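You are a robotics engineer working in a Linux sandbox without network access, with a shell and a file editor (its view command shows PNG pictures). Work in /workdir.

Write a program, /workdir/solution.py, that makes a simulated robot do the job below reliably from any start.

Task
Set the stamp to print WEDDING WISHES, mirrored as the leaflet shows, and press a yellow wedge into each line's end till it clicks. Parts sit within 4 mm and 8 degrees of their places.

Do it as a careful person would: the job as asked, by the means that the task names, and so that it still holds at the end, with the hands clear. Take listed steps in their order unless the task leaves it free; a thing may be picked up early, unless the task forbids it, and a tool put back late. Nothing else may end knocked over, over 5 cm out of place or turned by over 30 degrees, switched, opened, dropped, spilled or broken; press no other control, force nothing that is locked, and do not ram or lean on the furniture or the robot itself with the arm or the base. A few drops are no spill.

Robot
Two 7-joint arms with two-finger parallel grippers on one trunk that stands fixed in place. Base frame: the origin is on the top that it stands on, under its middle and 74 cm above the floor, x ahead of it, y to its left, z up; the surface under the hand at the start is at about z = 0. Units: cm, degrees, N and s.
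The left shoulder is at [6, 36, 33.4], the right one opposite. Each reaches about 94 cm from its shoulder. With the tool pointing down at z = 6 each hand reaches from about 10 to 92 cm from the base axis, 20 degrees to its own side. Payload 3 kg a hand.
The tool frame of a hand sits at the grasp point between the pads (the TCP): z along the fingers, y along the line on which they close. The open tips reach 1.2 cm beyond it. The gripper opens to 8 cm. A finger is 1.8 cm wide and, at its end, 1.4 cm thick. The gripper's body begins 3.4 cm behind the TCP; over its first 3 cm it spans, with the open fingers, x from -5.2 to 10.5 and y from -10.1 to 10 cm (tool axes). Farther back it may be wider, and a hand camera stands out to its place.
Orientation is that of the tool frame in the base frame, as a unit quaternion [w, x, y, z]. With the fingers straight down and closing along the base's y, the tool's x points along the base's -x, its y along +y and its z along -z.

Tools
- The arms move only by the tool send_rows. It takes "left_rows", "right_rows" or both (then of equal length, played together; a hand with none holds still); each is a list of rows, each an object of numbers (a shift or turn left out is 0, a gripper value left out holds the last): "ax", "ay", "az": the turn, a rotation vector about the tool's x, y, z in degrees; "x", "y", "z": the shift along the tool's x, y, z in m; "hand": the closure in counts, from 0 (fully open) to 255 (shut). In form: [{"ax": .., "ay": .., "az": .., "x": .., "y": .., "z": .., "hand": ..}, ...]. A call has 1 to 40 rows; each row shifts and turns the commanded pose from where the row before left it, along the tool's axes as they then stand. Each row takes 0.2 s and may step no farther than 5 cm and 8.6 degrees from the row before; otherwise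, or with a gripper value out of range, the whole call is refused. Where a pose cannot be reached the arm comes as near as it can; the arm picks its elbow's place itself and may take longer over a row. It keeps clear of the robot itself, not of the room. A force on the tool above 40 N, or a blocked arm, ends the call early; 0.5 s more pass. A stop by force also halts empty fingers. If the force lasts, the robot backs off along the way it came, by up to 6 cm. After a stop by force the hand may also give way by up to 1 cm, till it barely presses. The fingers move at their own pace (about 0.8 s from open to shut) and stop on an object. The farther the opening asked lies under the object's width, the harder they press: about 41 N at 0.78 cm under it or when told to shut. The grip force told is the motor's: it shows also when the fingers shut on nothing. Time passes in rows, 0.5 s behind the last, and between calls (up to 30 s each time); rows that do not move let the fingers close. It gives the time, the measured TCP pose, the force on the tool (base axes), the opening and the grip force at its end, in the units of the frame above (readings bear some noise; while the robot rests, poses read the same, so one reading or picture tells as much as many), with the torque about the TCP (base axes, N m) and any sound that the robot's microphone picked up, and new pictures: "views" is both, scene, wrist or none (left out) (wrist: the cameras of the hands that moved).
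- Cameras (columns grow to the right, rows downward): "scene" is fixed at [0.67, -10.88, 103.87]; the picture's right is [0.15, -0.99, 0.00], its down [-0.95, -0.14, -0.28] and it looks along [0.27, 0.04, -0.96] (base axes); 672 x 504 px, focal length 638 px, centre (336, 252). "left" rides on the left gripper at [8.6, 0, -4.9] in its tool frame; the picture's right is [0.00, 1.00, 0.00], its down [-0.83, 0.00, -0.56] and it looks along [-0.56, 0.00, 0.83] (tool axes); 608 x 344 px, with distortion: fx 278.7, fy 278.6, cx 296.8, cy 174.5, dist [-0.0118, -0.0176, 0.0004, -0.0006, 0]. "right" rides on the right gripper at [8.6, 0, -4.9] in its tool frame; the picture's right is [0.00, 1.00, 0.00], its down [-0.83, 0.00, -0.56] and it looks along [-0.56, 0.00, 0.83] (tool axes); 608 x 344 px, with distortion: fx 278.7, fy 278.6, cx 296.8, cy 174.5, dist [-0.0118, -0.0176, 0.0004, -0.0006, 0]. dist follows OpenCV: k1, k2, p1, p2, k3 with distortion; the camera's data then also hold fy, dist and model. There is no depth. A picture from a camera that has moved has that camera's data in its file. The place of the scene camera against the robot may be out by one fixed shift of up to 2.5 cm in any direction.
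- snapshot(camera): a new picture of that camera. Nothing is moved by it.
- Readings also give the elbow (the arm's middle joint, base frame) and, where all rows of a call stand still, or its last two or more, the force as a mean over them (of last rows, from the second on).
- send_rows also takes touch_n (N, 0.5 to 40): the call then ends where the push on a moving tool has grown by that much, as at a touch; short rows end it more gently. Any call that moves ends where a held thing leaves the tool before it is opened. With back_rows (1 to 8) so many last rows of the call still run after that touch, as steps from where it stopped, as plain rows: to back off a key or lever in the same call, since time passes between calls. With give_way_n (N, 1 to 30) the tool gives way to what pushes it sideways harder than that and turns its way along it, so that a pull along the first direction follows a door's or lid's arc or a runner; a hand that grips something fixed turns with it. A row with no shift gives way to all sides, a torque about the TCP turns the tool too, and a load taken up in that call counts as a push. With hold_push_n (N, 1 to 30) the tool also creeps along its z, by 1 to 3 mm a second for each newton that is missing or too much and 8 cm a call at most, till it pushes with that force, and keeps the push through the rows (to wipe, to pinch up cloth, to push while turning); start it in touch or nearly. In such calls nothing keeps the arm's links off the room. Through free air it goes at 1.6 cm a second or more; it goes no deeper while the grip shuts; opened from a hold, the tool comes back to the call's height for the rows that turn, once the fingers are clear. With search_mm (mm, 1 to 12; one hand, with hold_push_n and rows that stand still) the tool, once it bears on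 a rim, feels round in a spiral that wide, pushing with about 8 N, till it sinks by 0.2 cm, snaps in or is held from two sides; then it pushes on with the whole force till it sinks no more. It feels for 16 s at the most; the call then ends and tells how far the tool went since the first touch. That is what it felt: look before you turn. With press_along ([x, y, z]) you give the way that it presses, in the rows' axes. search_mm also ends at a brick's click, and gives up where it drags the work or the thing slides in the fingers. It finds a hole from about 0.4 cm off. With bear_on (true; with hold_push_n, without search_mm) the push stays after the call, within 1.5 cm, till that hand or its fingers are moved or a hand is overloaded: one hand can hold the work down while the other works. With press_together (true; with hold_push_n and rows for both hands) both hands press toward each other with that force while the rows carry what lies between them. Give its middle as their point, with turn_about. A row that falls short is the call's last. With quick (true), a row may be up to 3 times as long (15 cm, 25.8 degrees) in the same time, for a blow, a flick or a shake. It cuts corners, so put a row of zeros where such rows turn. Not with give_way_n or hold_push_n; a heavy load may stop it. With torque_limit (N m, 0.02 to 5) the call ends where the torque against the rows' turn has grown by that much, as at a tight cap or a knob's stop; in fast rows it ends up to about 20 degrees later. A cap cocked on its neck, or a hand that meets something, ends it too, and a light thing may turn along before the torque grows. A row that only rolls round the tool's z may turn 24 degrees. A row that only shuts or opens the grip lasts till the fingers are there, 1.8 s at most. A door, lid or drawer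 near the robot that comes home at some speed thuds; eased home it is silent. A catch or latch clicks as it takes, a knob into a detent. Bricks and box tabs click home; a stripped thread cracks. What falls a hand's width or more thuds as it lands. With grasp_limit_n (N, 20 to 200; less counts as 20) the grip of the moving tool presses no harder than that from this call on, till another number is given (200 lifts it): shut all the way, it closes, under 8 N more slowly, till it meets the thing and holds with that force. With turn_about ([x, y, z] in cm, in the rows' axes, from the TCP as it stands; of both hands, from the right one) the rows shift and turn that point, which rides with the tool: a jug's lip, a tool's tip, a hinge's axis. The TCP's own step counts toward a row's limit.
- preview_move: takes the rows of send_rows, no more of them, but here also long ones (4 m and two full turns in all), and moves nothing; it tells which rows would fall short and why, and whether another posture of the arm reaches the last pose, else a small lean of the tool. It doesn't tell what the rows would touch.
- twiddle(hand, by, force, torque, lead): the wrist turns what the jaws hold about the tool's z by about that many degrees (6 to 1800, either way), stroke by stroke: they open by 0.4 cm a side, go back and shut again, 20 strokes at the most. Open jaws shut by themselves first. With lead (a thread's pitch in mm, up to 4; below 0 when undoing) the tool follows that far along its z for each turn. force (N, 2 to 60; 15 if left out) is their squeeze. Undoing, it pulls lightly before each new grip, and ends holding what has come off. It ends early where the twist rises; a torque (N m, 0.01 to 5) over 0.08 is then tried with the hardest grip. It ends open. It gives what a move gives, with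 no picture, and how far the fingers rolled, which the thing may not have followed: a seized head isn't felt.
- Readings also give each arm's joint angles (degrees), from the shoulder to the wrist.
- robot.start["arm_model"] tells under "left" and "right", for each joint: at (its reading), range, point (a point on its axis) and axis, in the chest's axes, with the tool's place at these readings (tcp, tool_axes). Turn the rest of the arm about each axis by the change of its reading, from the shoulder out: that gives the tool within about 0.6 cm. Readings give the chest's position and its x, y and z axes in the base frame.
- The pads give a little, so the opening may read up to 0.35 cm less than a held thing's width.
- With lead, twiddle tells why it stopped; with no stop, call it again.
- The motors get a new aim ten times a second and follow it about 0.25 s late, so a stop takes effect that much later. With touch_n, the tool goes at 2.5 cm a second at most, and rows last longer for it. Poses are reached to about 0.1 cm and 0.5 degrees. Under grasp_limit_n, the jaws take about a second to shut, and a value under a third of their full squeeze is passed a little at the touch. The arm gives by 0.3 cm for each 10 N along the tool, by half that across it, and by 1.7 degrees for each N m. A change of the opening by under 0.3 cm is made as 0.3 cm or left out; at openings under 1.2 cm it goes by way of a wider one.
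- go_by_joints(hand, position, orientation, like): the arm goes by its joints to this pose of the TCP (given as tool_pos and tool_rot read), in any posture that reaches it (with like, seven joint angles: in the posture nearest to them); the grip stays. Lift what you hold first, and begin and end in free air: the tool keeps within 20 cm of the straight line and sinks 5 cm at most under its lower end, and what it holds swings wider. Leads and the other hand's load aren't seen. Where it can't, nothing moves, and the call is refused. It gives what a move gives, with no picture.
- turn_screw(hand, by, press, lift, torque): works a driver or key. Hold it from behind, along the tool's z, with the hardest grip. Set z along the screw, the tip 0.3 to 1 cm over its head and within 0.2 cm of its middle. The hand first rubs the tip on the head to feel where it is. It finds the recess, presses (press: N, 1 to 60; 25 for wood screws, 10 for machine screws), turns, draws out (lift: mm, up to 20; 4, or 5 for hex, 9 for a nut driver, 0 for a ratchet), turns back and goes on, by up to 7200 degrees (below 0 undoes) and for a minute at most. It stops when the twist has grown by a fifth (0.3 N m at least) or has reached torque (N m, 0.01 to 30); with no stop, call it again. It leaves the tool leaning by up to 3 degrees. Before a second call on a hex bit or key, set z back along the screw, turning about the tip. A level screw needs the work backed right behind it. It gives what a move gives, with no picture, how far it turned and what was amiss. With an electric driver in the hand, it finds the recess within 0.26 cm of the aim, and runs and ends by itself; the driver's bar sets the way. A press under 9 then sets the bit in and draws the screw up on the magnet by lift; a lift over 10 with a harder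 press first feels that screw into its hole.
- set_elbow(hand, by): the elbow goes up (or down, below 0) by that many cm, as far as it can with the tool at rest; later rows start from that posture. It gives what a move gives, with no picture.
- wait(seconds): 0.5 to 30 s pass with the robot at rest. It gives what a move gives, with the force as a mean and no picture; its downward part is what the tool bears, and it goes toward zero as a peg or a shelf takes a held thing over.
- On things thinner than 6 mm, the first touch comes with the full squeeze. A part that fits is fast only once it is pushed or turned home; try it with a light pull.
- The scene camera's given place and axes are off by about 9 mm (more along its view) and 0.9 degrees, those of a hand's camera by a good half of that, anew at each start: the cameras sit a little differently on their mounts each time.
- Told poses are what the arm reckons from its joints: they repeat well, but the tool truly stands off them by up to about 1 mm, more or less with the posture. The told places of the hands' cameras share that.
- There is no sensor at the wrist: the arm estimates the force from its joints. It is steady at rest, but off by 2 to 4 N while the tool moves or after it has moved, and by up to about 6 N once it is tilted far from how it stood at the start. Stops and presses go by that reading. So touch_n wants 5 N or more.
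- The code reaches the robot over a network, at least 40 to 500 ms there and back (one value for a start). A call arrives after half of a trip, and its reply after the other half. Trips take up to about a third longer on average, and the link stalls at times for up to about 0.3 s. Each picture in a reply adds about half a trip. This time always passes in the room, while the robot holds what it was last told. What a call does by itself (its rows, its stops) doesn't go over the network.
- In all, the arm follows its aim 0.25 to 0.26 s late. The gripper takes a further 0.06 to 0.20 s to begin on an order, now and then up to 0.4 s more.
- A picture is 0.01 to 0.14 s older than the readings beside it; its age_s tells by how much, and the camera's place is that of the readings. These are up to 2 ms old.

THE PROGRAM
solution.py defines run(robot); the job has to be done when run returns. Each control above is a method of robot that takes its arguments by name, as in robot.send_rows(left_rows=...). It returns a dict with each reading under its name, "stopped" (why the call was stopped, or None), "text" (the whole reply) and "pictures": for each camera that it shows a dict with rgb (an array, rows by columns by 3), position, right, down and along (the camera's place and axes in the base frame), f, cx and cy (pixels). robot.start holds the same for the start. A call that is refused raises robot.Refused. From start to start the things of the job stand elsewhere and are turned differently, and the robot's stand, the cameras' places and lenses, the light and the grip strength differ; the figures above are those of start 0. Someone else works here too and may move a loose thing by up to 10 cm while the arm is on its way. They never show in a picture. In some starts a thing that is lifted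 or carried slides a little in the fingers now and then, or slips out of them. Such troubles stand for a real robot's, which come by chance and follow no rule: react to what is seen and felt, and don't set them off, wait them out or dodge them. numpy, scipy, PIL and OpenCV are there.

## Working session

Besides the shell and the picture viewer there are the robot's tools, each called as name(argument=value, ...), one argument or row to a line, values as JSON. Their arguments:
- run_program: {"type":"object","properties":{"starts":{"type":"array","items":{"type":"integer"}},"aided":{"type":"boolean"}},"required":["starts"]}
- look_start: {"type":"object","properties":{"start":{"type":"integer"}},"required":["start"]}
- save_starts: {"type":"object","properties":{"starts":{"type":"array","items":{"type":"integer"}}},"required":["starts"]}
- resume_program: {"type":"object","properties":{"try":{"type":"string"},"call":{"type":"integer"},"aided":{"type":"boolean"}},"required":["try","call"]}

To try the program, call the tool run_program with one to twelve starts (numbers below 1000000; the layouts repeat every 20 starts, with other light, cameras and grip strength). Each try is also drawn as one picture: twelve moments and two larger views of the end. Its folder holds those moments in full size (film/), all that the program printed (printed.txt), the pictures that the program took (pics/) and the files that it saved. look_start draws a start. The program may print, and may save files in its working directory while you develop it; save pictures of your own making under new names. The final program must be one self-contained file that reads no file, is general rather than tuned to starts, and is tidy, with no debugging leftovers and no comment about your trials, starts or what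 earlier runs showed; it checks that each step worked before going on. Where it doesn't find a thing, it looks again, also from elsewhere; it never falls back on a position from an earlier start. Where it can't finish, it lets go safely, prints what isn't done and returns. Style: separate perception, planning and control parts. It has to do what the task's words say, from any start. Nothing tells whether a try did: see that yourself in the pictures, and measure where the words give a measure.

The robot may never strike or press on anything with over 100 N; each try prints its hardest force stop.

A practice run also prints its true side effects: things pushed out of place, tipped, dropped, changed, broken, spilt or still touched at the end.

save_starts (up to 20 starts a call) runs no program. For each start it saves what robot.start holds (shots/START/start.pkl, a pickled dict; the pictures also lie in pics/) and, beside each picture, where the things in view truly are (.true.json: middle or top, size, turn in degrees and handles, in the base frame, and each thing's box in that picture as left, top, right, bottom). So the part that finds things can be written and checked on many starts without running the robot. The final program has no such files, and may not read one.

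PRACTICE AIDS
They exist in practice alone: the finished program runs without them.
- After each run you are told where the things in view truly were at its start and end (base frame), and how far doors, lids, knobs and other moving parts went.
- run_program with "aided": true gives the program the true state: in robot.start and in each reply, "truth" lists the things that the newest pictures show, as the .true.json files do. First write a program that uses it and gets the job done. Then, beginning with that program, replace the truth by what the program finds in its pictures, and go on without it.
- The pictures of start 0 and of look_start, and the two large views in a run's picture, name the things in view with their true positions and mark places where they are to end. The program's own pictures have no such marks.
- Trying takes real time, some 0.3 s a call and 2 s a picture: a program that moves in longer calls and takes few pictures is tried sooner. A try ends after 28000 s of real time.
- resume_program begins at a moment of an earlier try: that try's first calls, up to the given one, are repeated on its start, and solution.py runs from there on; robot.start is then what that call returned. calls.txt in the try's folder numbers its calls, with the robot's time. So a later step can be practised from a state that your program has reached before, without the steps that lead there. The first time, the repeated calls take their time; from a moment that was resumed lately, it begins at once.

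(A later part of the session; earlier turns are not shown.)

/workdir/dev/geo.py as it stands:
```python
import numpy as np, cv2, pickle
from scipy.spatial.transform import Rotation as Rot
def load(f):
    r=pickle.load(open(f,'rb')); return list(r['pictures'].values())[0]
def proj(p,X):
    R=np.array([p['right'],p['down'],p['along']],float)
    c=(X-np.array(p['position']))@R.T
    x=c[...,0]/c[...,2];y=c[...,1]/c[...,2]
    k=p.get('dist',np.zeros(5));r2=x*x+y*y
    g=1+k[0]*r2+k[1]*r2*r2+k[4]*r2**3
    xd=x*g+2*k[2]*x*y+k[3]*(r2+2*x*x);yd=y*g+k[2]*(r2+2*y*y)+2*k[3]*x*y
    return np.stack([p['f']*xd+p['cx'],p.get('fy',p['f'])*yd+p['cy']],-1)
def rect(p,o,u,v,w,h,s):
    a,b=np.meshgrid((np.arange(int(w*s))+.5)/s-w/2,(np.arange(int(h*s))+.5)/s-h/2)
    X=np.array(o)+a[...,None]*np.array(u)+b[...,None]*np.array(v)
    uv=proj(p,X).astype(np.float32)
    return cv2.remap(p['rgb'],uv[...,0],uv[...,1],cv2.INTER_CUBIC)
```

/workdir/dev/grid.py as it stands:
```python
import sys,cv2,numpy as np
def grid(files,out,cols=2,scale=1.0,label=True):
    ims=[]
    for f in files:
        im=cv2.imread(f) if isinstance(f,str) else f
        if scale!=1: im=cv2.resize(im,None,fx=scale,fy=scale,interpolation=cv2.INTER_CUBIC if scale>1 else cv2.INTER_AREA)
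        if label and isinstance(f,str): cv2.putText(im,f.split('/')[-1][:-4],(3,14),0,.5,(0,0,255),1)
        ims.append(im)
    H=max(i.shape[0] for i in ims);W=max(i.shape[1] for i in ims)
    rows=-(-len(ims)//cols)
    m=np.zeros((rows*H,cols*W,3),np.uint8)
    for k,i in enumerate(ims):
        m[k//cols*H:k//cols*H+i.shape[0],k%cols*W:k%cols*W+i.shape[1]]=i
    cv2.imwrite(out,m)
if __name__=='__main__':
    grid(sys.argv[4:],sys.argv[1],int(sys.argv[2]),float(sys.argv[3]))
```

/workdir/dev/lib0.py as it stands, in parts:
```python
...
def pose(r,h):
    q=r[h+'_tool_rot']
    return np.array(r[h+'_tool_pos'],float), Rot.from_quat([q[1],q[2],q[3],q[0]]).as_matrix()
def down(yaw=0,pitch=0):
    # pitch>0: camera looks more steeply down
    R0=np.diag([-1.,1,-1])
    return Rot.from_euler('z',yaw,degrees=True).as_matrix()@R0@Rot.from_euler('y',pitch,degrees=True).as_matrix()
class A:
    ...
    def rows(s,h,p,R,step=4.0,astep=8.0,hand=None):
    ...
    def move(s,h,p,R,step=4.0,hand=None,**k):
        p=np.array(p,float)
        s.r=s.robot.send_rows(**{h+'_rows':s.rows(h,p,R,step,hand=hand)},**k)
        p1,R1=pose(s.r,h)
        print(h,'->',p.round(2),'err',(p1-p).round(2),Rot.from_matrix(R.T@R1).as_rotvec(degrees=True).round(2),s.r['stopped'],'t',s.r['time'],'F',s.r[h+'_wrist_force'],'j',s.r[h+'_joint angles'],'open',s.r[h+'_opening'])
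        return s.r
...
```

View /workdir/tmp/a.png

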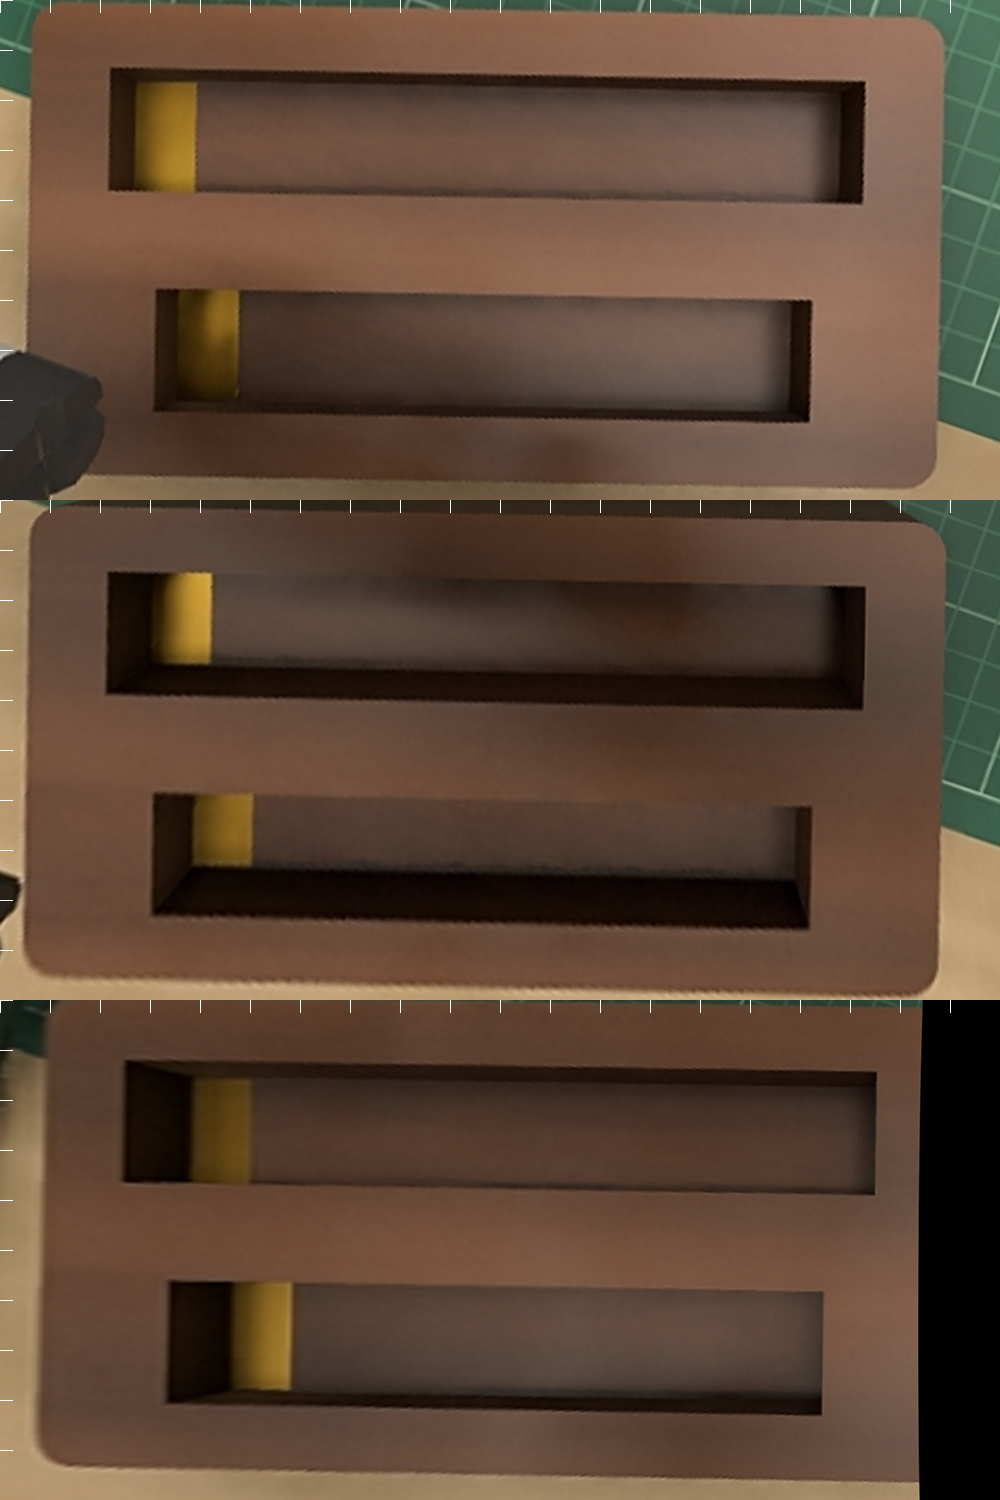

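View /workdir/tmp/b.png

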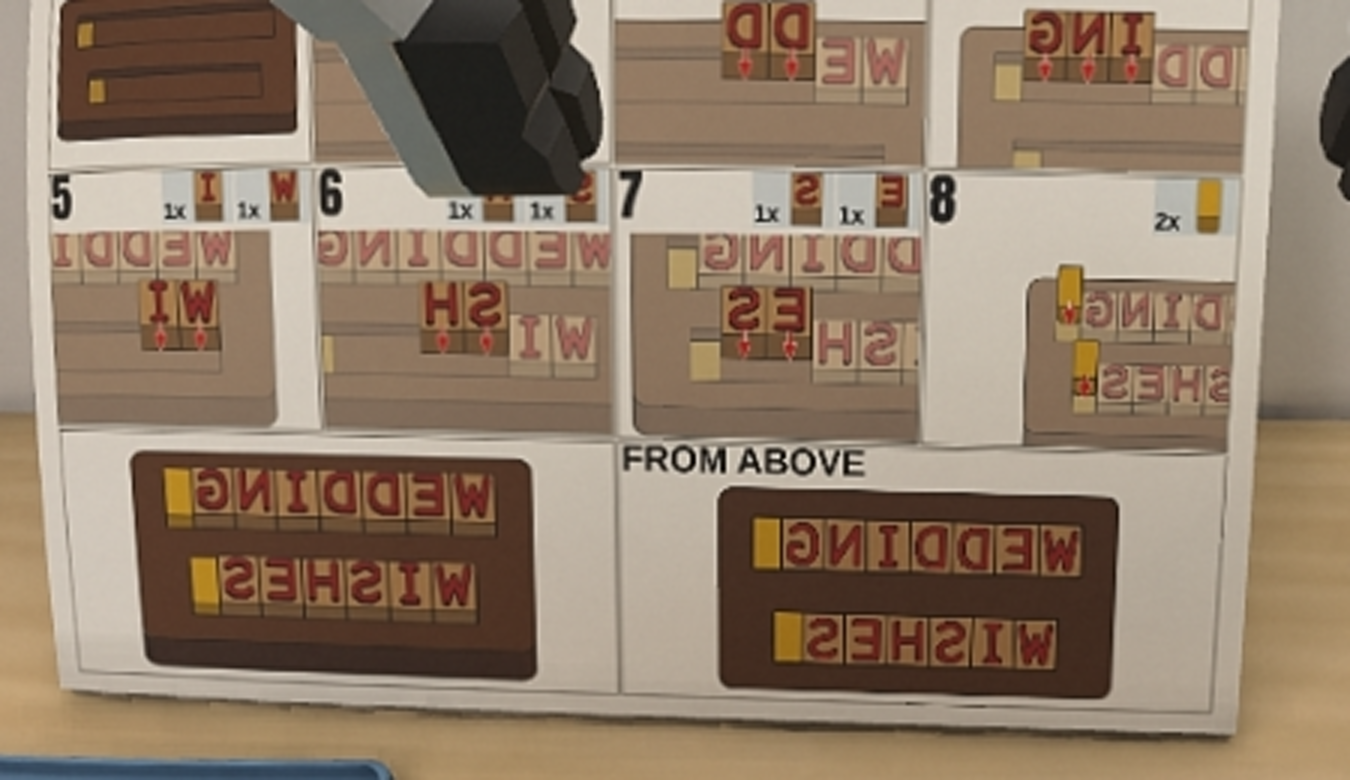

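```bash
cd /workdir; grep -ho '{"name": "stamp leaflet[^}]*}' shots/*/pics/*.true.json | head; cat shots/*/pics/*.true.json | grep -o '"name": "[^"]*"' | sort | uniq -c; python3 - <<'E'
import pickle
for s in range(20):
    d=pickle.load(open(f'shots/{s}/start.pkl','rb'))
    p=d['pictures']
    print(s,[(c,p[c]['f'],p[c]['cx'],p[c]['cy'],p[c].get('dist')) for c in ('left','right')][:2], d['arm_model']['left']['point'][0], d['arm_model']['right']['point'][0]) if s<4 else None
r=pickle.load(open('runs/003_start1/snap9.pkl','rb'))
print(r['truth'])
E
```

```text
{"name": "stamp leaflet", "centre": [61.3, -8.0, 13.3], "size": [42.0, 19.3, 26.5], "yaw": -88.0, "tilt": 0, "foot_top_z": [0.0, 26.5], "box": [-20, 4, 483, 366]}
{"name": "stamp leaflet", "centre": [61.3, -8.0, 13.3], "size": [42.0, 19.3, 26.5], "yaw": -88.0, "tilt": 0, "foot_top_z": [0.0, 26.5], "box": [302, 156, 622, 370]}
{"name": "stamp leaflet", "centre": [61.3, -8.0, 13.3], "size": [42.0, 19.3, 26.5], "yaw": -88.0, "tilt": 0, "foot_top_z": [0.0, 26.5], "box": [124, 0, 376, 222]}
{"name": "stamp leaflet", "centre": [61.8, -5.4, 13.3], "size": [42.0, 19.3, 26.5], "yaw": -92.0, "tilt": 0, "foot_top_z": [0.0, 26.5], "box": [-24, 41, 391, 369]}
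{"name": "stamp leaflet", "centre": [61.8, -5.4, 13.3], "size": [42.0, 19.3, 26.5], "yaw": -92.0, "tilt": 0, "foot_top_z": [0.0, 26.5], "box": [324, 111, 620, 369]}
{"name": "stamp leaflet", "centre": [61.8, -5.4, 13.3], "size": [42.0, 19.3, 26.5], "yaw": -92.0, "tilt": 0, "foot_top_z": [0.0, 26.5], "box": [321, 35, 549, 291]}
    120 "name": "letter d block"
    117 "name": "letter e block"
     60 "name": "letter g block"
     60 "name": "letter h block"
    117 "name": "letter i block"
     60 "name": "letter n block"
    120 "name": "letter s block"
    120 "name": "letter w block"
    120 "name": "locking wedge"
      6 "name": "stamp leaflet"
     60 "name": "type holder"
0 [('left', 278.7, 296.8, 174.5, array([-0.0118, -0.0176,  0.0004, -0.0006,  0.    ])), ('right', 278.7, 296.8, 174.5, array([-0.0118, -0.0176,  0.0004, -0.0006,  0.    ]))] [6.0, 36.0, 0.0] [6.0, -36.0, 0.0]
1 [('left', 278.7, 296.8, 174.5, array([-0.0118, -0.0176,  0.0004, -0.0006,  0.    ])), ('right', 278.7, 296.8, 174.5, array([-0.0118, -0.0176,  0.0004, -0.0006,  0.    ]))] [6.0, 36.0, 0.0] [6.0, -36.0, 0.0]
2 [('left', 278.7, 296.8, 174.5, array([-0.0118, -0.0176,  0.0004, -0.0006,  0.    ])), ('right', 278.7, 296.8, 174.5, array([-0.0118, -0.0176,  0.0004, -0.0006,  0.    ]))] [6.0, 36.0, 0.0] [6.0, -36.0, 0.0]
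3 [('left', 278.7, 296.8, 174.5, array([-0.0118, -0.0176,  0.0004, -0.0006,  0.    ])), ('right', 278.7, 296.8, 174.5, array([-0.0118, -0.0176,  0.0004, -0.0006,  0.    ]))] [6.0, 36.0, 0.0] [6.0, -36.0, 0.0]
[{'name': 'type holder', 'centre': [37.7, -6.9, 1.4], 'size': [17.0, 8.8, 2.7], 'yaw': 109.0, 'tilt': 0, 'foot_top_z': [0.0, 2.7]}, {'name': 'letter w block', 'centre': [29.0, -34.5, 1.5], 'size': [1.8, 2.2, 2.2], 'yaw': -86.0, 'tilt': 0, 'foot_top_z': [0.4, 2.6]}, {'name': 'letter e block', 'centre': [38.5, 32.6, 1.5], 'size': [1.8, 2.2, 2.2], 'yaw': 166.0, 'tilt': 0, 'foot_top_z': [0.4, 2.6]}, {'name': 'letter d block', 'centre': [36.0, -41.5, 1.5], 'size': [1.8, 2.2, 2.2], 'yaw': -90.0, 'tilt': 0, 'foot_top_z': [0.4, 2.6]}, {'name': 'letter d block', 'centre': [38.2, 24.2, 1.5], 'size': [1.8, 2.2, 2.2], 'yaw': 88.0, 'tilt': 0, 'foot_top_z': [0.4, 2.6]}, {'name': 'letter i block', 'centre': [32.5, 16.0, 1.5], 'size': [1.8, 2.2, 2.2], 'yaw': 87.0, 'tilt': 0, 'foot_top_z': [0.4, 2.6]}, {'name': 'letter n block', 'centre': [36.0, -27.5, 1.5], 'size': [1.8, 2.2, 2.2], 'yaw': -86.0, 'tilt': 0, 'foot_top_z': [0.4, 2.6]}, {'name': 'letter g block', 'centre': [43.2, 21.7, 1.5], 'size': [1.8, 2.2, 2.2], 'yaw': -95.0, 'tilt': 0, 'foot_top_z': [0.4, 2.6]}, {'name': 'letter w block', 'centre': [43.8, -50.8, 1.1], 'size': [1.8, 2.2, 2.2], 'yaw': -44.0, 'tilt': 0, 'foot_top_z': [0.0, 2.2]}, {'name': 'letter i block', 'centre': [32.9, 24.5, 1.5], 'size': [1.8, 2.2, 2.2], 'yaw': 18.0, 'tilt': 0, 'foot_top_z': [0.4, 2.6]}, {'name': 'letter s block', 'centre': [29.0, -41.5, 1.5], 'size': [1.8, 2.2, 2.2], 'yaw': -81.0, 'tilt': 0, 'foot_top_z': [0.4, 2.6]}, {'name': 'letter h block', 'centre': [36.0, -34.5, 1.5], 'size': [1.8, 2.2, 2.2], 'yaw': -93.0, 'tilt': 0, 'foot_top_z': [0.4, 2.6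]}, {'name': 'letter e block', 'centre': [28.7, 32.1, 1.5], 'size': [1.8, 2.2, 2.2], 'yaw': -134.0, 'tilt': 0, 'foot_top_z': [0.4, 2.6]}, {'name': 'letter s block', 'centre': [29.0, 21.6, 1.5], 'size': [1.8, 2.2, 2.2], 'yaw': -91.0, 'tilt': 0, 'foot_top_z': [0.4, 2.6]}, {'name': 'locking wedge', 'centre': [43.4, 14.7, 1.3], 'size': [1.2, 2.2, 1.8], 'yaw': -88.0, 'tilt': 0, 'foot_top_z': [0.4, 2.2]}, {'name': 'locking wedge', 'centre': [29.0, -27.5, 1.3], 'size': [1.2, 2.2, 1.8], 'yaw': -90.0, 'tilt': 0, 'foot_top_z': [0.4, 2.2]}]
```

```bash
cd /workdir; cat dev/lib0.py > solution.py; cat >> solution.py <<'E'
def look(a,h,target,yaw,elev,dist,off=(0,0)):
    # elev: camera angle from vertical
    R=down(yaw,34-elev)
    al=R@np.array([-0.56,0,0.83])
    cam=np.array(target)-al*dist+R[:,1]*off[1]+(R@np.array([-0.83,0,-0.56]))*off[0]
    a.move(h,cam-R@np.array([8.6,0,-4.9]),R)
    r=a.robot.snapshot(camera=h); r['reading']={k:v for k,v in a.r.items() if k not in('pictures','truth')}
    a.n+=1; pickle.dump(r,open(f'snap{a.n}.pkl','wb'))
def run(robot):
    a=A(robot)
    H=[t for t in robot.start['truth'] if t['name']=='type holder'][0]
    c=np.array(H['centre']);c[2]=2.7
    a.move('left',[42,32,30],down())
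    a.move('right',[42,-36,30],down())
    for h,sg in(('left',1),('right',-1)):
        a.move(h,[c[0]+3,c[1],22],down())
        for yaw,elev,dist,off in [(0,0,28,(0,0)),(0,0,20,(2,5)),(0,0,20,(2,-5)),(0,0,15,(1,0)),(0,20,16,(1,0)),(0,34,16,(1,0)),(0,34,22,(3,0)),
             (50,34,16,(1,0)),(90,34,16,(1,0)),(90,15,18,(1,0)),(90,15,24,(1,5)),(-50,34,16,(1,0)),(-90,34,16,(1,0)),(-90,15,18,(1,0)),(-90,15,24,(1,-5)),(-150,34,16,(1,0)),(-150,20,20,(1,0)),(-60,20,20,(1,0))]:
            look(a,h,c,yaw*sg,elev,dist,off)
        a.move(h,[38,0,25],down())
        a.move(h,[42,36*sg,30],down())
E
```

```text
(no output)
```

run_program(
  starts=[4],
  aided=true,
)

```text
start 4: the program ran to its end; ended at 79 s after 80 calls; force stops 0; side effects: none; picture: runs/004_start4/film.png
truly, at the start (base frame, cm): type holder middle [29.1, -7.0, 1.4], turned 34.0 degrees; letter w block middle [29.0, -39.5, 1.5], turned -86.0 degrees; letter e block middle [32.0, 11.1, 1.5], turned -112.0 degrees; letter d block middle [36.0, -46.5, 1.5], turned -90.0 degrees; letter d block middle [37.9, 21.8, 1.5], turned 152.0 degrees; letter i block middle [28.6, 28.5, 1.5], turned -173.0 degrees; letter n block middle [36.0, -32.5, 1.5], turned -86.0 degrees; letter g block middle [43.0, 18.5, 1.5], turned -97.0 degrees; letter w block middle [51.3, -41.2, 1.1], turned -170.0 degrees; letter i block middle [29.2, 36.8, 1.1], turned 55.0 degrees; letter s block middle [29.0, -46.5, 1.5], turned -81.0 degrees; letter h block middle [36.0, -39.5, 1.5], turned -93.0 degrees; letter e block middle [27.1, 14.8, 1.5], turned 169.0 degrees; letter s block middle [36.7, 33.6, 1.1], turned 36.0 degrees; locking wedge middle [43.0, 11.5, 1.3], turned -90.0 degrees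; locking wedge middle [29.0, -32.5, 1.3], turned -90.0 degrees
truly, at the end (base frame, cm): type holder middle [29.1, -7.0, 1.4], turned 34.0 degrees; letter w block middle [29.0, -39.5, 1.5], turned -86.0 degrees; letter e block middle [32.0, 11.1, 1.5], turned -112.0 degrees; letter d block middle [36.0, -46.5, 1.5], turned -90.0 degrees; letter d block middle [37.9, 21.8, 1.5], turned 152.0 degrees; letter i block middle [28.6, 28.5, 1.5], turned -173.0 degrees; letter n block middle [36.0, -32.5, 1.5], turned -86.0 degrees; letter g block middle [43.0, 18.5, 1.5], turned -97.0 degrees; letter w block middle [51.3, -41.2, 1.1], turned -170.0 degrees; letter i block middle [29.2, 36.8, 1.1], turned 55.0 degrees; letter h block middle [36.0, -39.5, 1.5], turned -93.0 degrees; letter e block middle [27.1, 14.8, 1.5], turned 169.0 degrees; letter s block middle [36.7, 33.6, 1.1], turned 36.0 degrees; locking wedge middle [43.0, 11.5, 1.3], turned -90.0 degrees; locking wedge middle [29.0, -32.5, 1.3], turned -90.0 degrees; green letter tray middle [36.0, -39.5, 0.6], turned -90.0 degrees
> [31.72 -7.   11.26] err [0.   0.06 0.04] [-0.09  0.01 -0.24] None t 50.5 F [1.6, 1.3, 1.1] j [22.3, 3.7, 23.5, 151.6, 14.7, 35.7, 32.9] open 8.0
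right -> [29.57 -7.   11.64] err [ 0.02 -0.06 -0.03] [0.11 0.   0.11] None t 51.8 F [1.9, 1.6, 0.7] j [25.2, -2.2, 26.3, 161.1, 2.5, 21.0, 49.2] open 8.0
right -> [27.87 -7.   17.74] err [0.01 0.07 0.05] [ 0.   -0.11  0.11] None t 52.8 F [1.9, 0.7, 1.9] j [29.8, -16.8, 25.8, 161.8, 12.8, 33.9, 44.1] open 8.0
right -> [29.4  -7.36 11.64] err [-0.08 -0.02 -0.09] [0.26 0.01 0.05] None t 54.9 F [0.5, 0.4, 0.4] j [17.3, -2.9, 34.6, 161.7, 4.7, 20.8, 97.5] open 8.0
right -> [29.1  -7.47 11.64] err [-0.01 -0.02  0.09] [-0.08  0.08  0.  ] None t 56.8 F [1.0, -0.8, -0.5] j [-23.2, -12.6, 81.5, 160.8, 31.7, 24.2, 118.8] open 8.0
right -> [29.1  -9.84 12.93] err [0.04 0.09 0.01] [ 0.12  0.12 -0.23] None t 58.0 F [1.4, 2.6, 1.6] j [1.8, -12.6, 54.7, 165.4, 76.5, 21.2, 74.5] open 8.0
right -> [34.1  -8.28 18.74] err [ 0.03 -0.1  -0.01] [ 0.21 -0.21  0.2 ] None t 59.1 F [1.7, 1.0, -0.6] j [-3.5, -20.5, 50.4, 159.6, 59.2, 33.8, 86.5] open 8.0
right -> [29.4  -6.64 11.64] err [-0.01 -0.   -0.01] [ 0.05 -0.1  -0.31] None t 63.3 F [1.0, 0.0, 1.8] j [2.4, -2.7, 50.4, 160.8, 5.8, 20.9, -2.9] open 8.0
right -> [29.1  -6.53 11.64] err [-0.01 -0.01 -0.08] [ 0.08 -0.24  0.16] None t 65.0 F [1.1, 1.4, 1.2] j [6.1, -2.6, 47.1, 161.1, 5.4, 20.5, -41.8] open 8.0
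right -> [29.1  -4.16 12.93] err [ 0.01 -0.01  0.04] [0.13 0.22 0.19] None t 66.2 F [0.4, 1.1, 0.4] j [2.7, 6.9, 53.8, 145.7, -21.5, 48.7, -15.9] open 8.0
right -> [34.1  -5.72 18.74] err [-0.04 -0.01 -0.06] [-0.09 -0.04  0.07] None t 67.7 F [-0.2, 1.8, 1.7] j [-0.9, -2.7, 52.2, 142.3, -11.7, 54.8, -30.9] open 8.0
right -> [28.69 -6.77 11.64] err [ 0.06 -0.01  0.  ] [-0.19  0.17 -0.34] None t 69.9 F [2.5, 0.4, 1.0] j [10.3, -3.2, 43.2, 161.5, 5.4, 21.1, -101.9] open 8.0
right -> [28.02 -6.38 15.02] err [0.02 0.08 0.04] [ 0.23 -0.27  0.03] None t 71.1 F [1.2, 0.6, 0.3] j [9.5, -13.9, 50.4, 162.1, -6.7, 26.6, -84.9] open 8.0
right -> [29.72 -5.92 15.02] err [ 0.02 -0.05 -0.06] [-0.02  0.2   0.31] None t 74.2 F [-0.4, 0.9, 1.3] j [-8.7, -3.6, 61.5, 149.4, 1.8, 46.4, -8.8] open 8.0
right -> [38.  0. 25.] err [ 0.01 -0.04  0.05] [0.23 0.   0.  ] None t 76.4 F [0.2, 0.7, 0.5] j [-17.6, -11.8, 65.4, 137.1, 14.2, 48.9, 37.8] open 8.0
right -> [ 42. -36.  30.] err [-0.01 -0.06 -0.24] [-0.34 -0.11  0.  ] None t 79.2 F [0.8, 0.3, 3.0] j [-21.8, -33.6, 21.2, 154.5, 14.0, 58.0, -11.5] open 8.0
```

```bash
cd /workdir; cat > dev/ba.py <<'E'
import sys; sys.path.insert(0,'dev')
from geo import *
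from grid import grid
from scipy.optimize import least_squares
from scipy.ndimage import map_coordinates, gaussian_filter
run=sys.argv[1]; ids=range(int(sys.argv[2]),int(sys.argv[3])+1)
S=[pickle.load(open(f'{run}/snap{i}.pkl','rb')) for i in ids]
P=[list(s['pictures'].values())[0] for s in S]
H=[t for t in S[0]['truth'] if t['name']=='type holder'][0]
G=[gaussian_filter(p['rgb'].astype(float),(0.6,0.6,0)) for p in P]
names='dx dy dz rx ry rz hx hy hz hyaw L1 L2 W pitch OL OW fs depth'.split()
x0=np.array([0,0,0,0,0,0,*H['centre'][:2],2.7,H['yaw'],14.3,12.4,2.3,4.2,17,8.8,1,1.2])
def cam(p,x):
    R=np.array([p['right'],p['down'],p['along']],float).T
    U,_,V=np.linalg.svd(R);R=U@V
    R2=R@Rot.from_rotvec(x[3:6],degrees=True).as_matrix()
    q=dict(p);q['position']=p['position']+R@x[:3];q['right'],q['down'],q['along']=R2.T
    q['f']=p['f']*x[16];q['fy']=p['fy']*x[16]
    return q
def edges(x):
    L1,L2,W,pi,OL,OW=x[10:16];E=[]
    for L,y in((L1,pi/2),(L2,-pi/2)):
        for sg in(1,-1):
            t=np.linspace(-.46,.46,14)
            E+=[(a*L,y+sg*W/2,0,0,-sg,0) for a in t]
            E+=[(sg*L/2,y+a*W,0,-sg,0,0) for a in np.linspace(-.33,.33,4)]
    for sg in(1,-1):
        E+=[(a*OL,sg*OW/2,0,0,sg,1) for a in np.linspace(-.42,.42,14)]
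        E+=[(sg*OL/2,a*OW,0,sg,0,1) for a in np.linspace(-.36,.36,8)]
    E=np.array(E);R=Rot.from_euler('z',x[9],degrees=True).as_matrix()
    X=E[:,:3]@R.T+x[6:9];N=np.c_[E[:,3:5],0*E[:,0]]@R.T
    return X,N,E[:,5]
def match(x,rng):
    X,N,K=edges(x);M=[]
    T=np.cross(N,[0,0,1.])
    for p,g in zip(P,G):
        q=cam(p,x);u=proj(q,X);t=proj(q,X+.01*T)-u;t/=np.linalg.norm(t,axis=1)[:,None]
        n=np.c_[-t[:,1],t[:,0]];n*=np.sign(((proj(q,X+.01*N)-u)*n).sum(1))[:,None]
        v=q['position']-X;v/=np.linalg.norm(v,axis=1)[:,None];face=(v*N).sum(1)
        s=np.arange(-rng,rng+.01,.25)
        pts=u[:,None]+s[None,:,None]*n[:,None]
        prof=np.mean([np.stack([map_coordinates(g[...,c],[pts[...,1]+k*t[:,1:2],pts[...,0]+k*t[:,0:1]],order=1) for c in range(3)],-1) for k in(-2,-1,0,1,2)],0)
        d=(prof[:,4:]-prof[:,:-4]);s=s[2:-2]
        sc=np.where(K[:,None]==0,-d.sum(-1)/1.7,np.linalg.norm(d,axis=-1))
        j=sc.argmax(1).clip(1,len(s)-2);i=np.arange(len(j))
        a,b,c=sc[i,j-1],sc[i,j],sc[i,j+1]
        off=s[j]+.25*np.clip(.5*(a-c)/(a-2*b+c-1e-9),-1,1)
        ok=(b>10)&np.where(K==0,face>.12,face<-.03)&(u[:,0]>8)&(u[:,0]<600)&(u[:,1]>8)&(u[:,1]<336)&~((u[:,1]>250)&(abs(u[:,0]-297)>105))
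        M.append((ok,u+off[:,None]*n,n))
    return M
def res(x,M,dv=None):
    X,N,K=edges(x)
    out=[]
    for i,(p,(ok,u,n)) in enumerate(zip(P,M)):
        y=x.copy()
        if dv is not None: y[:6]+=dv[i]
        out.append(((proj(cam(p,y),X)-u)*n).sum(1)[ok])
    return out
x=x0.copy()
for it,rng in enumerate([16,14,10,7,5,3,3,2,2]):
    M=match(x,rng)
    free=list(range(10))+(list(range(10,16)) if it>0 else [])+([16] if it>3 and len(sys.argv)>4 else [])
    def f(z):
        y=x.copy();y[free]=z;return np.concatenate(res(y,M))
    o=least_squares(f,x[free],loss='cauchy',f_scale=max(.4,rng/6));x[free]=o.x
    print(rng,np.median(abs(o.fun)).round(3),len(o.fun))
print({n:round(v,3) for n,v in zip(names,x)})
print([np.median(abs(r)).round(2) for r in res(x,M)])
# per view offsets
X,N,K=edges(x)
for i,(p,(ok,u,n)) in enumerate(zip(P,M)):
    def f(z):
        y=x.copy();y[6:10]+=z;X,_,_=edges(y)
        return ((proj(cam(p,y),X)-u)*n).sum(1)[ok]
    o=least_squares(f,np.zeros(4),loss='cauchy',f_scale=.4);print(i,o.x.round(3),np.median(abs(o.fun)).round(3),ok.sum())
ims=[]
for p,(ok,u,n) in list(zip(P,M))[::3]:
    im=p['rgb'][...,::-1].copy()
    for a,k in zip(proj(cam(p,x),X),ok): cv2.circle(im,tuple(np.round(a).astype(int).tolist()),1,(0,255,0) if k else (0,0,255),-1)
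    ims.append(im)
grid(ims,'tmp/a.png',2)
E
python3 dev/ba.py runs/004_start4 1 18 f; python3 dev/ba.py runs/004_start4 19 36 f
```

```text
16 0.782 1237
14 0.315 1263
10 0.286 1256
7 0.279 1258
5 0.273 1258
3 0.262 1258
3 0.261 1258
2 0.263 1258
2 0.263 1258
{'dx': np.float64(0.074), 'dy': np.float64(0.486), 'dz': np.float64(0.483), 'rx': np.float64(-0.164), 'ry': np.float64(-0.014), 'rz': np.float64(0.046), 'hx': np.float64(29.109), 'hy': np.float64(-7.132), 'hz': np.float64(2.661), 'hyaw': np.float64(33.374), 'L1': np.float64(14.107), 'L2': np.float64(12.28), 'W': np.float64(2.283), 'pitch': np.float64(4.119), 'OL': np.float64(17.076), 'OW': np.float64(8.851), 'fs': np.float64(0.995), 'depth': np.float64(1.2)}
[np.float64(0.31), np.float64(0.19), np.float64(0.11), np.float64(0.14), np.float64(0.35), np.float64(0.55), np.float64(0.44), np.float64(0.27), np.float64(0.16), np.float64(0.24), np.float64(0.25), np.float64(0.2), np.float64(0.21), np.float64(0.33), np.float64(0.32), np.float64(0.27), np.float64(0.28), np.float64(0.4)]
0 [ 0.023 -0.046  0.047  0.041] 0.068 73
1 [-0.019  0.002  0.016  0.013] 0.049 65
2 [0.001 0.007 0.006 0.092] 0.062 73
3 [ 0.038  0.026  0.006 -0.001] 0.086 77
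4 [-0.022  0.016 -0.003 -0.096] 0.074 64
5 [ 0.025 -0.029 -0.003 -0.078] 0.06 61
6 [-0.012  0.005 -0.068 -0.02 ] 0.043 64
7 [ 0.028 -0.003  0.033 -0.144] 0.058 56
8 [ 0.004 -0.004 -0.01  -0.127] 0.068 73
9 [ 0.024  0.005 -0.018  0.01 ] 0.078 74
10 [-0.028  0.002 -0.019 -0.037] 0.057 66
11 [ 0.024  0.01  -0.014 -0.149] 0.079 74
12 [-0.016 -0.017 -0.003  0.15 ] 0.089 70
13 [ 0.007 -0.025  0.012  0.01 ] 0.069 74
14 [-0.014  0.013 -0.046  0.001] 0.067 74
15 [0.017 0.022 0.026 0.09 ] 0.149 66
16 [-0.055 -0.051  0.016 -0.123] 0.15 80
17 [0.036 0.027 0.009 0.084] 0.111 74
16 0.694 1237
14 0.33 1243
10 0.251 1241
7 0.244 1240
5 0.239 1241
3 0.219 1240
3 0.219 1240
2 0.208 1239
2 0.209 1239
{'dx': np.float64(0.089), 'dy': np.float64(0.331), 'dz': np.float64(-0.767), 'rx': np.float64(0.622), 'ry': np.float64(0.407), 'rz': np.float64(-0.456), 'hx': np.float64(29.105), 'hy': np.float64(-7.111), 'hz': np.float64(2.721), 'hyaw': np.float64(33.604), 'L1': np.float64(14.07), 'L2': np.float64(12.237), 'W': np.float64(2.284), 'pitch': np.float64(4.112), 'OL': np.float64(17.057), 'OW': np.float64(8.848), 'fs': np.float64(1.001), 'depth': np.float64(1.2)}
[np.float64(0.28), np.float64(0.13), np.float64(0.15), np.float64(0.14), np.float64(0.69), np.float64(0.26), np.float64(0.23), np.float64(0.33), np.float64(0.27), np.float64(0.13), np.float64(0.22), np.float64(0.32), np.float64(0.18), np.float64(0.13), np.float64(0.19), np.float64(0.4), np.float64(0.12), np.float64(0.25)]
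0 [ 0.04  -0.009  0.022 -0.032] 0.079 60
1 [ 0.003 -0.013 -0.031 -0.017] 0.054 66
2 [-0.005 -0.015  0.002  0.001] 0.06 74
3 [-0.016 -0.006  0.016 -0.008] 0.067 79
4 [-0.016 -0.059 -0.016  0.127] 0.056 65
5 [ 0.046 -0.013 -0.03   0.118] 0.039 62
6 [ 0.013 -0.034 -0.099  0.143] 0.083 58
7 [0.017 0.033 0.02  0.191] 0.118 74
8 [0.008 0.04  0.015 0.147] 0.078 70
9 [-0.01  -0.008  0.01   0.057] 0.085 74
10 [ 0.046  0.043 -0.022  0.019] 0.063 66
11 [-0.015  0.015 -0.024 -0.068] 0.081 59
12 [-0.006  0.017  0.005 -0.226] 0.076 70
13 [0.008 0.009 0.006 0.024] 0.072 74
14 [-0.034 -0.042  0.022 -0.026] 0.069 74
15 [ 0.006 -0.042 -0.    -0.23 ] 0.104 74
16 [ 0.01   0.005  0.015 -0.094] 0.081 74
17 [-0.009  0.012  0.037  0.156] 0.058 66
```

View /workdir/tmp/a.png

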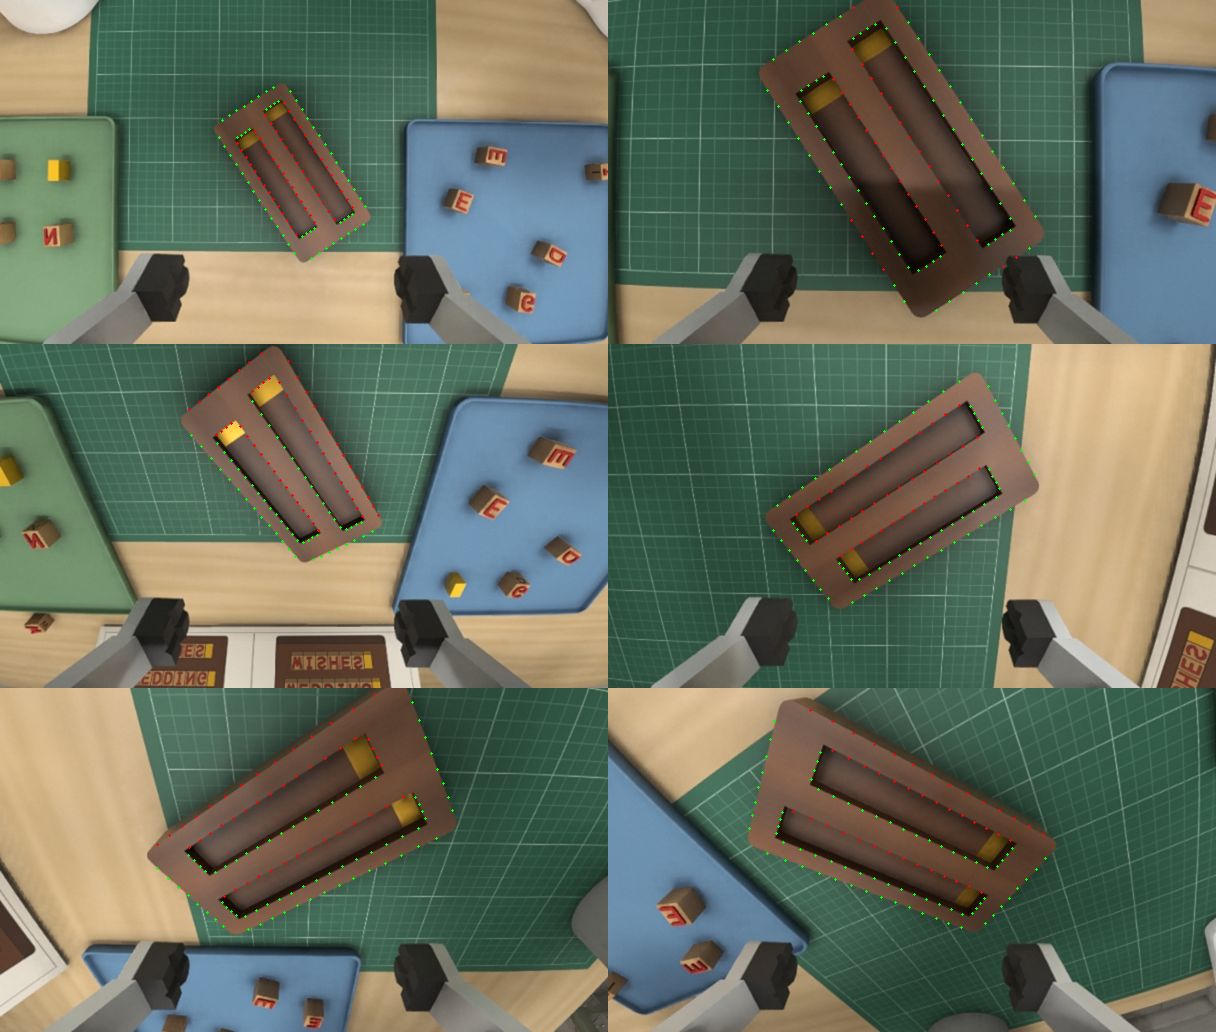

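```bash
cd /workdir; cat dev/lib0.py > solution.py; cat >> solution.py <<'E'
def snap(a,h):
    r=a.robot.snapshot(camera=h); r['reading']={k:v for k,v in a.r.items() if k not in('pictures','truth')}
    a.n+=1; pickle.dump(r,open(f'snap{a.n}.pkl','wb'))
def raw(a,h,rows,**k):
    p0,R0=pose(a.r,h)
    a.r=a.robot.send_rows(**{h+'_rows':rows},**k)
    p,R=pose(a.r,h)
    print(len(rows),rows[0],k,'moved',(R0.T@(p-p0)).round(3),Rot.from_matrix(R0.T@R).as_rotvec(degrees=True).round(2),'p',p,a.r['stopped'],a.r['time'],'F',a.r[h+'_wrist_force'],a.r[h+'_opening'],a.r[h+'_gripper_force'])
def run(robot):
    a=A(robot);h='right'
    a.move('left',[42,32,30],down())
    a.move('right',[36,-32.5,20],down())
    print(a.r['text'])
    a.move('right',[36,-32.5,8],down(94))
    for i in range(3): raw(a,h,[{'x':0}])
    for i in range(8): raw(a,h,[{'y':0.0002}])
    for i in range(8): raw(a,h,[{'y':-0.0002}])
    for i in range(4): raw(a,h,[{'x':0.0005}])
    for i in range(4): raw(a,h,[{'x':-0.0005}])
    for i in range(4): raw(a,h,[{'z':0.002}]*5)
    for i in range(4): raw(a,h,[{'z':-0.002}]*5)
    for i in range(3): raw(a,h,[{'az':0.3}])
    for c in (0,100,150,200,255,150):
        raw(a,h,[{'hand':c}]); snap(a,h)
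    a.move('right',[36,-32.5,2.9],down(94));snap(a,h)
    raw(a,h,[{'hand':255}],grasp_limit_n=25);snap(a,h)
    print(a.r['text'])
    a.move('right',[36,-32.5,8],down(94));snap(a,h)
    u=np.array([np.cos(np.radians(33.6)),np.sin(np.radians(33.6)),0]);v=np.array([-u[1],u[0],0])
    c=np.array([29.1,-7.11,0])+2.055*v
    a.move('right',c+[0,0,8],down(33.6));snap(a,h)
    a.move('right',c+[0,0,5.6],down(33.6));snap(a,h)
    a.move('right',c+[0,0,5.5],down(33.6));snap(a,h)
    raw(a,h,[{'z':0.001}]*20,touch_n=6);snap(a,h)
    print(a.r['text'])
    for p in ([24.8,52.8,2.5],[25,30,3],[19,31.7,3],[28,40,3]):
      for yaw in (0,90):
        r=robot.preview_move(left_rows=a.rows('left',np.array(p),down(yaw),step=300)[:40])
        print(p,yaw,r)
E
```

```text
(no output)
```

run_program(
  starts=[4],
  aided=true,
)

```text
start 4: the program ran to its end; ended at 60 s after 75 calls; force stops 0; side effects: st letter is still touched; picture: runs/005_start4/film.png
truly, at the start (base frame, cm): type holder middle [29.1, -7.0, 1.4], turned 34.0 degrees; letter w block middle [29.0, -39.5, 1.5], turned -86.0 degrees; letter e block middle [32.0, 11.1, 1.5], turned -112.0 degrees; letter d block middle [36.0, -46.5, 1.5], turned -90.0 degrees; letter d block middle [37.9, 21.8, 1.5], turned 152.0 degrees; letter i block middle [28.6, 28.5, 1.5], turned -173.0 degrees; letter n block middle [36.0, -32.5, 1.5], turned -86.0 degrees; letter g block middle [43.0, 18.5, 1.5], turned -97.0 degrees; letter w block middle [51.3, -41.2, 1.1], turned -170.0 degrees; letter i block middle [29.2, 36.8, 1.1], turned 55.0 degrees; letter s block middle [29.0, -46.5, 1.5], turned -81.0 degrees; letter h block middle [36.0, -39.5, 1.5], turned -93.0 degrees; letter e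 block middle [27.1, 14.8, 1.5], turned 169.0 degrees; letter s block middle [36.7, 33.6, 1.1], turned 36.0 degrees; locking wedge middle [43.0, 11.5, 1.3], turned -90.0 degrees; locking wedge middle [29.0, -32.5, 1.3], turned -90.0 degrees
truly, at the end (base frame, cm): type holder middle [29.1, -7.0, 1.4], turned 34.0 degrees; letter e block middle [32.0, 11.1, 1.5], turned -112.0 degrees; letter d block middle [37.9, 21.8, 1.5], turned 152.0 degrees; letter i block middle [28.6, 28.5, 1.5], turned -173.0 degrees; letter n block middle [28.1, -5.3, 2.9], turned -147.0 degrees; letter g block middle [43.0, 18.5, 1.5], turned -97.0 degrees; letter w block middle [51.3, -41.2, 1.1], turned -170.0 degrees; letter i block middle [29.2, 36.8, 1.1], turned 55.0 degrees; letter h block middle [36.0, -39.5, 1.5], turned -93.0 degrees; letter e block middle [27.1, 14.8, 1.5], turned 169.0 degrees; letter s block middle [36.7, 33.6, 1.1], turned 36.0 degrees; locking wedge middle [43.0, 11.5, 1.3], turned -90.0 degrees; blue letter tray middle [36.0, 18.5, 0.6], turned -90.0 degrees; stamp leaflet middle [61.7, -12.0, 13.3], turned -89.0 degrees; napkin middle [35.6, 50.8, 2.0], its own corners [[32.5, 60.3, 0.1], [31.4, 53.1, 0.8], [35.3, 37.7, 0.1], [39.8, 59.1, 0.1]], 29% lying open; green letter tray middle [36.0, -39.5, 0.6], turned -90.0 degrees
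 would fall short: row 10, 11, 12 (row 10: the arm would meet the robot's body; short by 2.6 cm and 8.0 degrees; another posture of the arm reaches the last pose)", 'left hand would fall short': "row 10, 11, 12 (row 10: the arm would meet the robot's body; short by 2.6 cm and 8.0 degrees; another posture of the arm reaches the last pose)", 'truth': [{'name': 'type holder', 'centre': [29.1, -7.0, 1.4], 'size': [17.0, 8.8, 2.7], 'yaw': 34.0, 'tilt': 0, 'foot_top_z': [0.0, 2.7]}, {'name': 'letter w block', 'centre': [29.0, -39.5, 1.5], 'size': [1.8, 2.2, 2.2], 'yaw': -86.0, 'tilt': 0, 'foot_top_z': [0.4, 2.6]}, {'name': 'letter e block', 'centre': [32.0, 11.1, 1.5], 'size': [1.8, 2.2, 2.2], 'yaw': -112.0, 'tilt': 0, 'foot_top_z': [0.4, 2.6]}, {'name': 'letter d block', 'centre': [36.0, -46.5, 1.5], 'size': [1.8, 2.2, 2.2], 'yaw': -90.0, 'tilt': 0, 'foot_top_z': [0.4, 2.6]}, {'name': 'letter d block', 'centre': [37.9, 21.8, 1.5], 'size': [1.8, 2.2, 2.2], 'yaw': 152.0, 'tilt': 0, 'foot_top_z': [0.4, 2.6]}, {'name': 'letter i block', 'centre': [28.6, 28.5, 1.5], 'size': [1.8, 2.2, 2.2], 'yaw': -173.0, 'tilt': 0, 'foot_top_z': [0.4, 2.6]}, {'name': 'letter n block', 'centre': [28.1, -5.3, 2.9], 'size': [1.8, 2.2, 2.2], 'yaw': -147.0, 'tilt': 0, 'foot_top_z': [1.8, 4.0]}, {'name': 'letter g block', 'centre': [43.0, 18.5, 1.5], 'size': [1.8, 2.2, 2.2], 'yaw': -97.0, 'tilt': 0, 'foot_top_z': [0.4, 2.6]}, {'name': 'letter w block', 'centre': [51.3, -41.2, 1.1], 'size': [1.8, 2.2, 2.2], 'yaw': -170.0, 'tilt': 0, 'foot_top_z': [0.0, 2.2]}, {'name': 'letter i block', 'centre': [29.2, 36.8, 1.1], 'size': [1.8, 2.2, 2.2], 'yaw': 55.0, 'tilt': 0, 'foot_top_z': [0.0, 2.2]}, {'name': 'letter s block', 'centre': [29.0, -46.5, 1.5], 'size': [1.8, 2.2, 2.2], 'yaw': -81.0, 'tilt': 0, 'foot_top_z':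 [0.4, 2.6]}, {'name': 'letter h block', 'centre': [36.0, -39.5, 1.5], 'size': [1.8, 2.2, 2.2], 'yaw': -93.0, 'tilt': 0, 'foot_top_z': [0.4, 2.6]}, {'name': 'letter e block', 'centre': [27.1, 14.8, 1.5], 'size': [1.8, 2.2, 2.2], 'yaw': 169.0, 'tilt': 0, 'foot_top_z': [0.4, 2.6]}, {'name': 'letter s block', 'centre': [36.7, 33.6, 1.1], 'size': [1.8, 2.2, 2.2], 'yaw': 36.0, 'tilt': 0, 'foot_top_z': [0.0, 2.2]}, {'name': 'locking wedge', 'centre': [43.0, 11.5, 1.3], 'size': [1.2, 2.2, 1.8], 'yaw': -90.0, 'tilt': 0, 'foot_top_z': [0.4, 2.2]}, {'name': 'locking wedge', 'centre': [29.0, -32.5, 1.3], 'size': [1.2, 2.2, 1.8], 'yaw': -90.0, 'tilt': 0, 'foot_top_z': [0.4, 2.2]}], 'pictures': {}}
```

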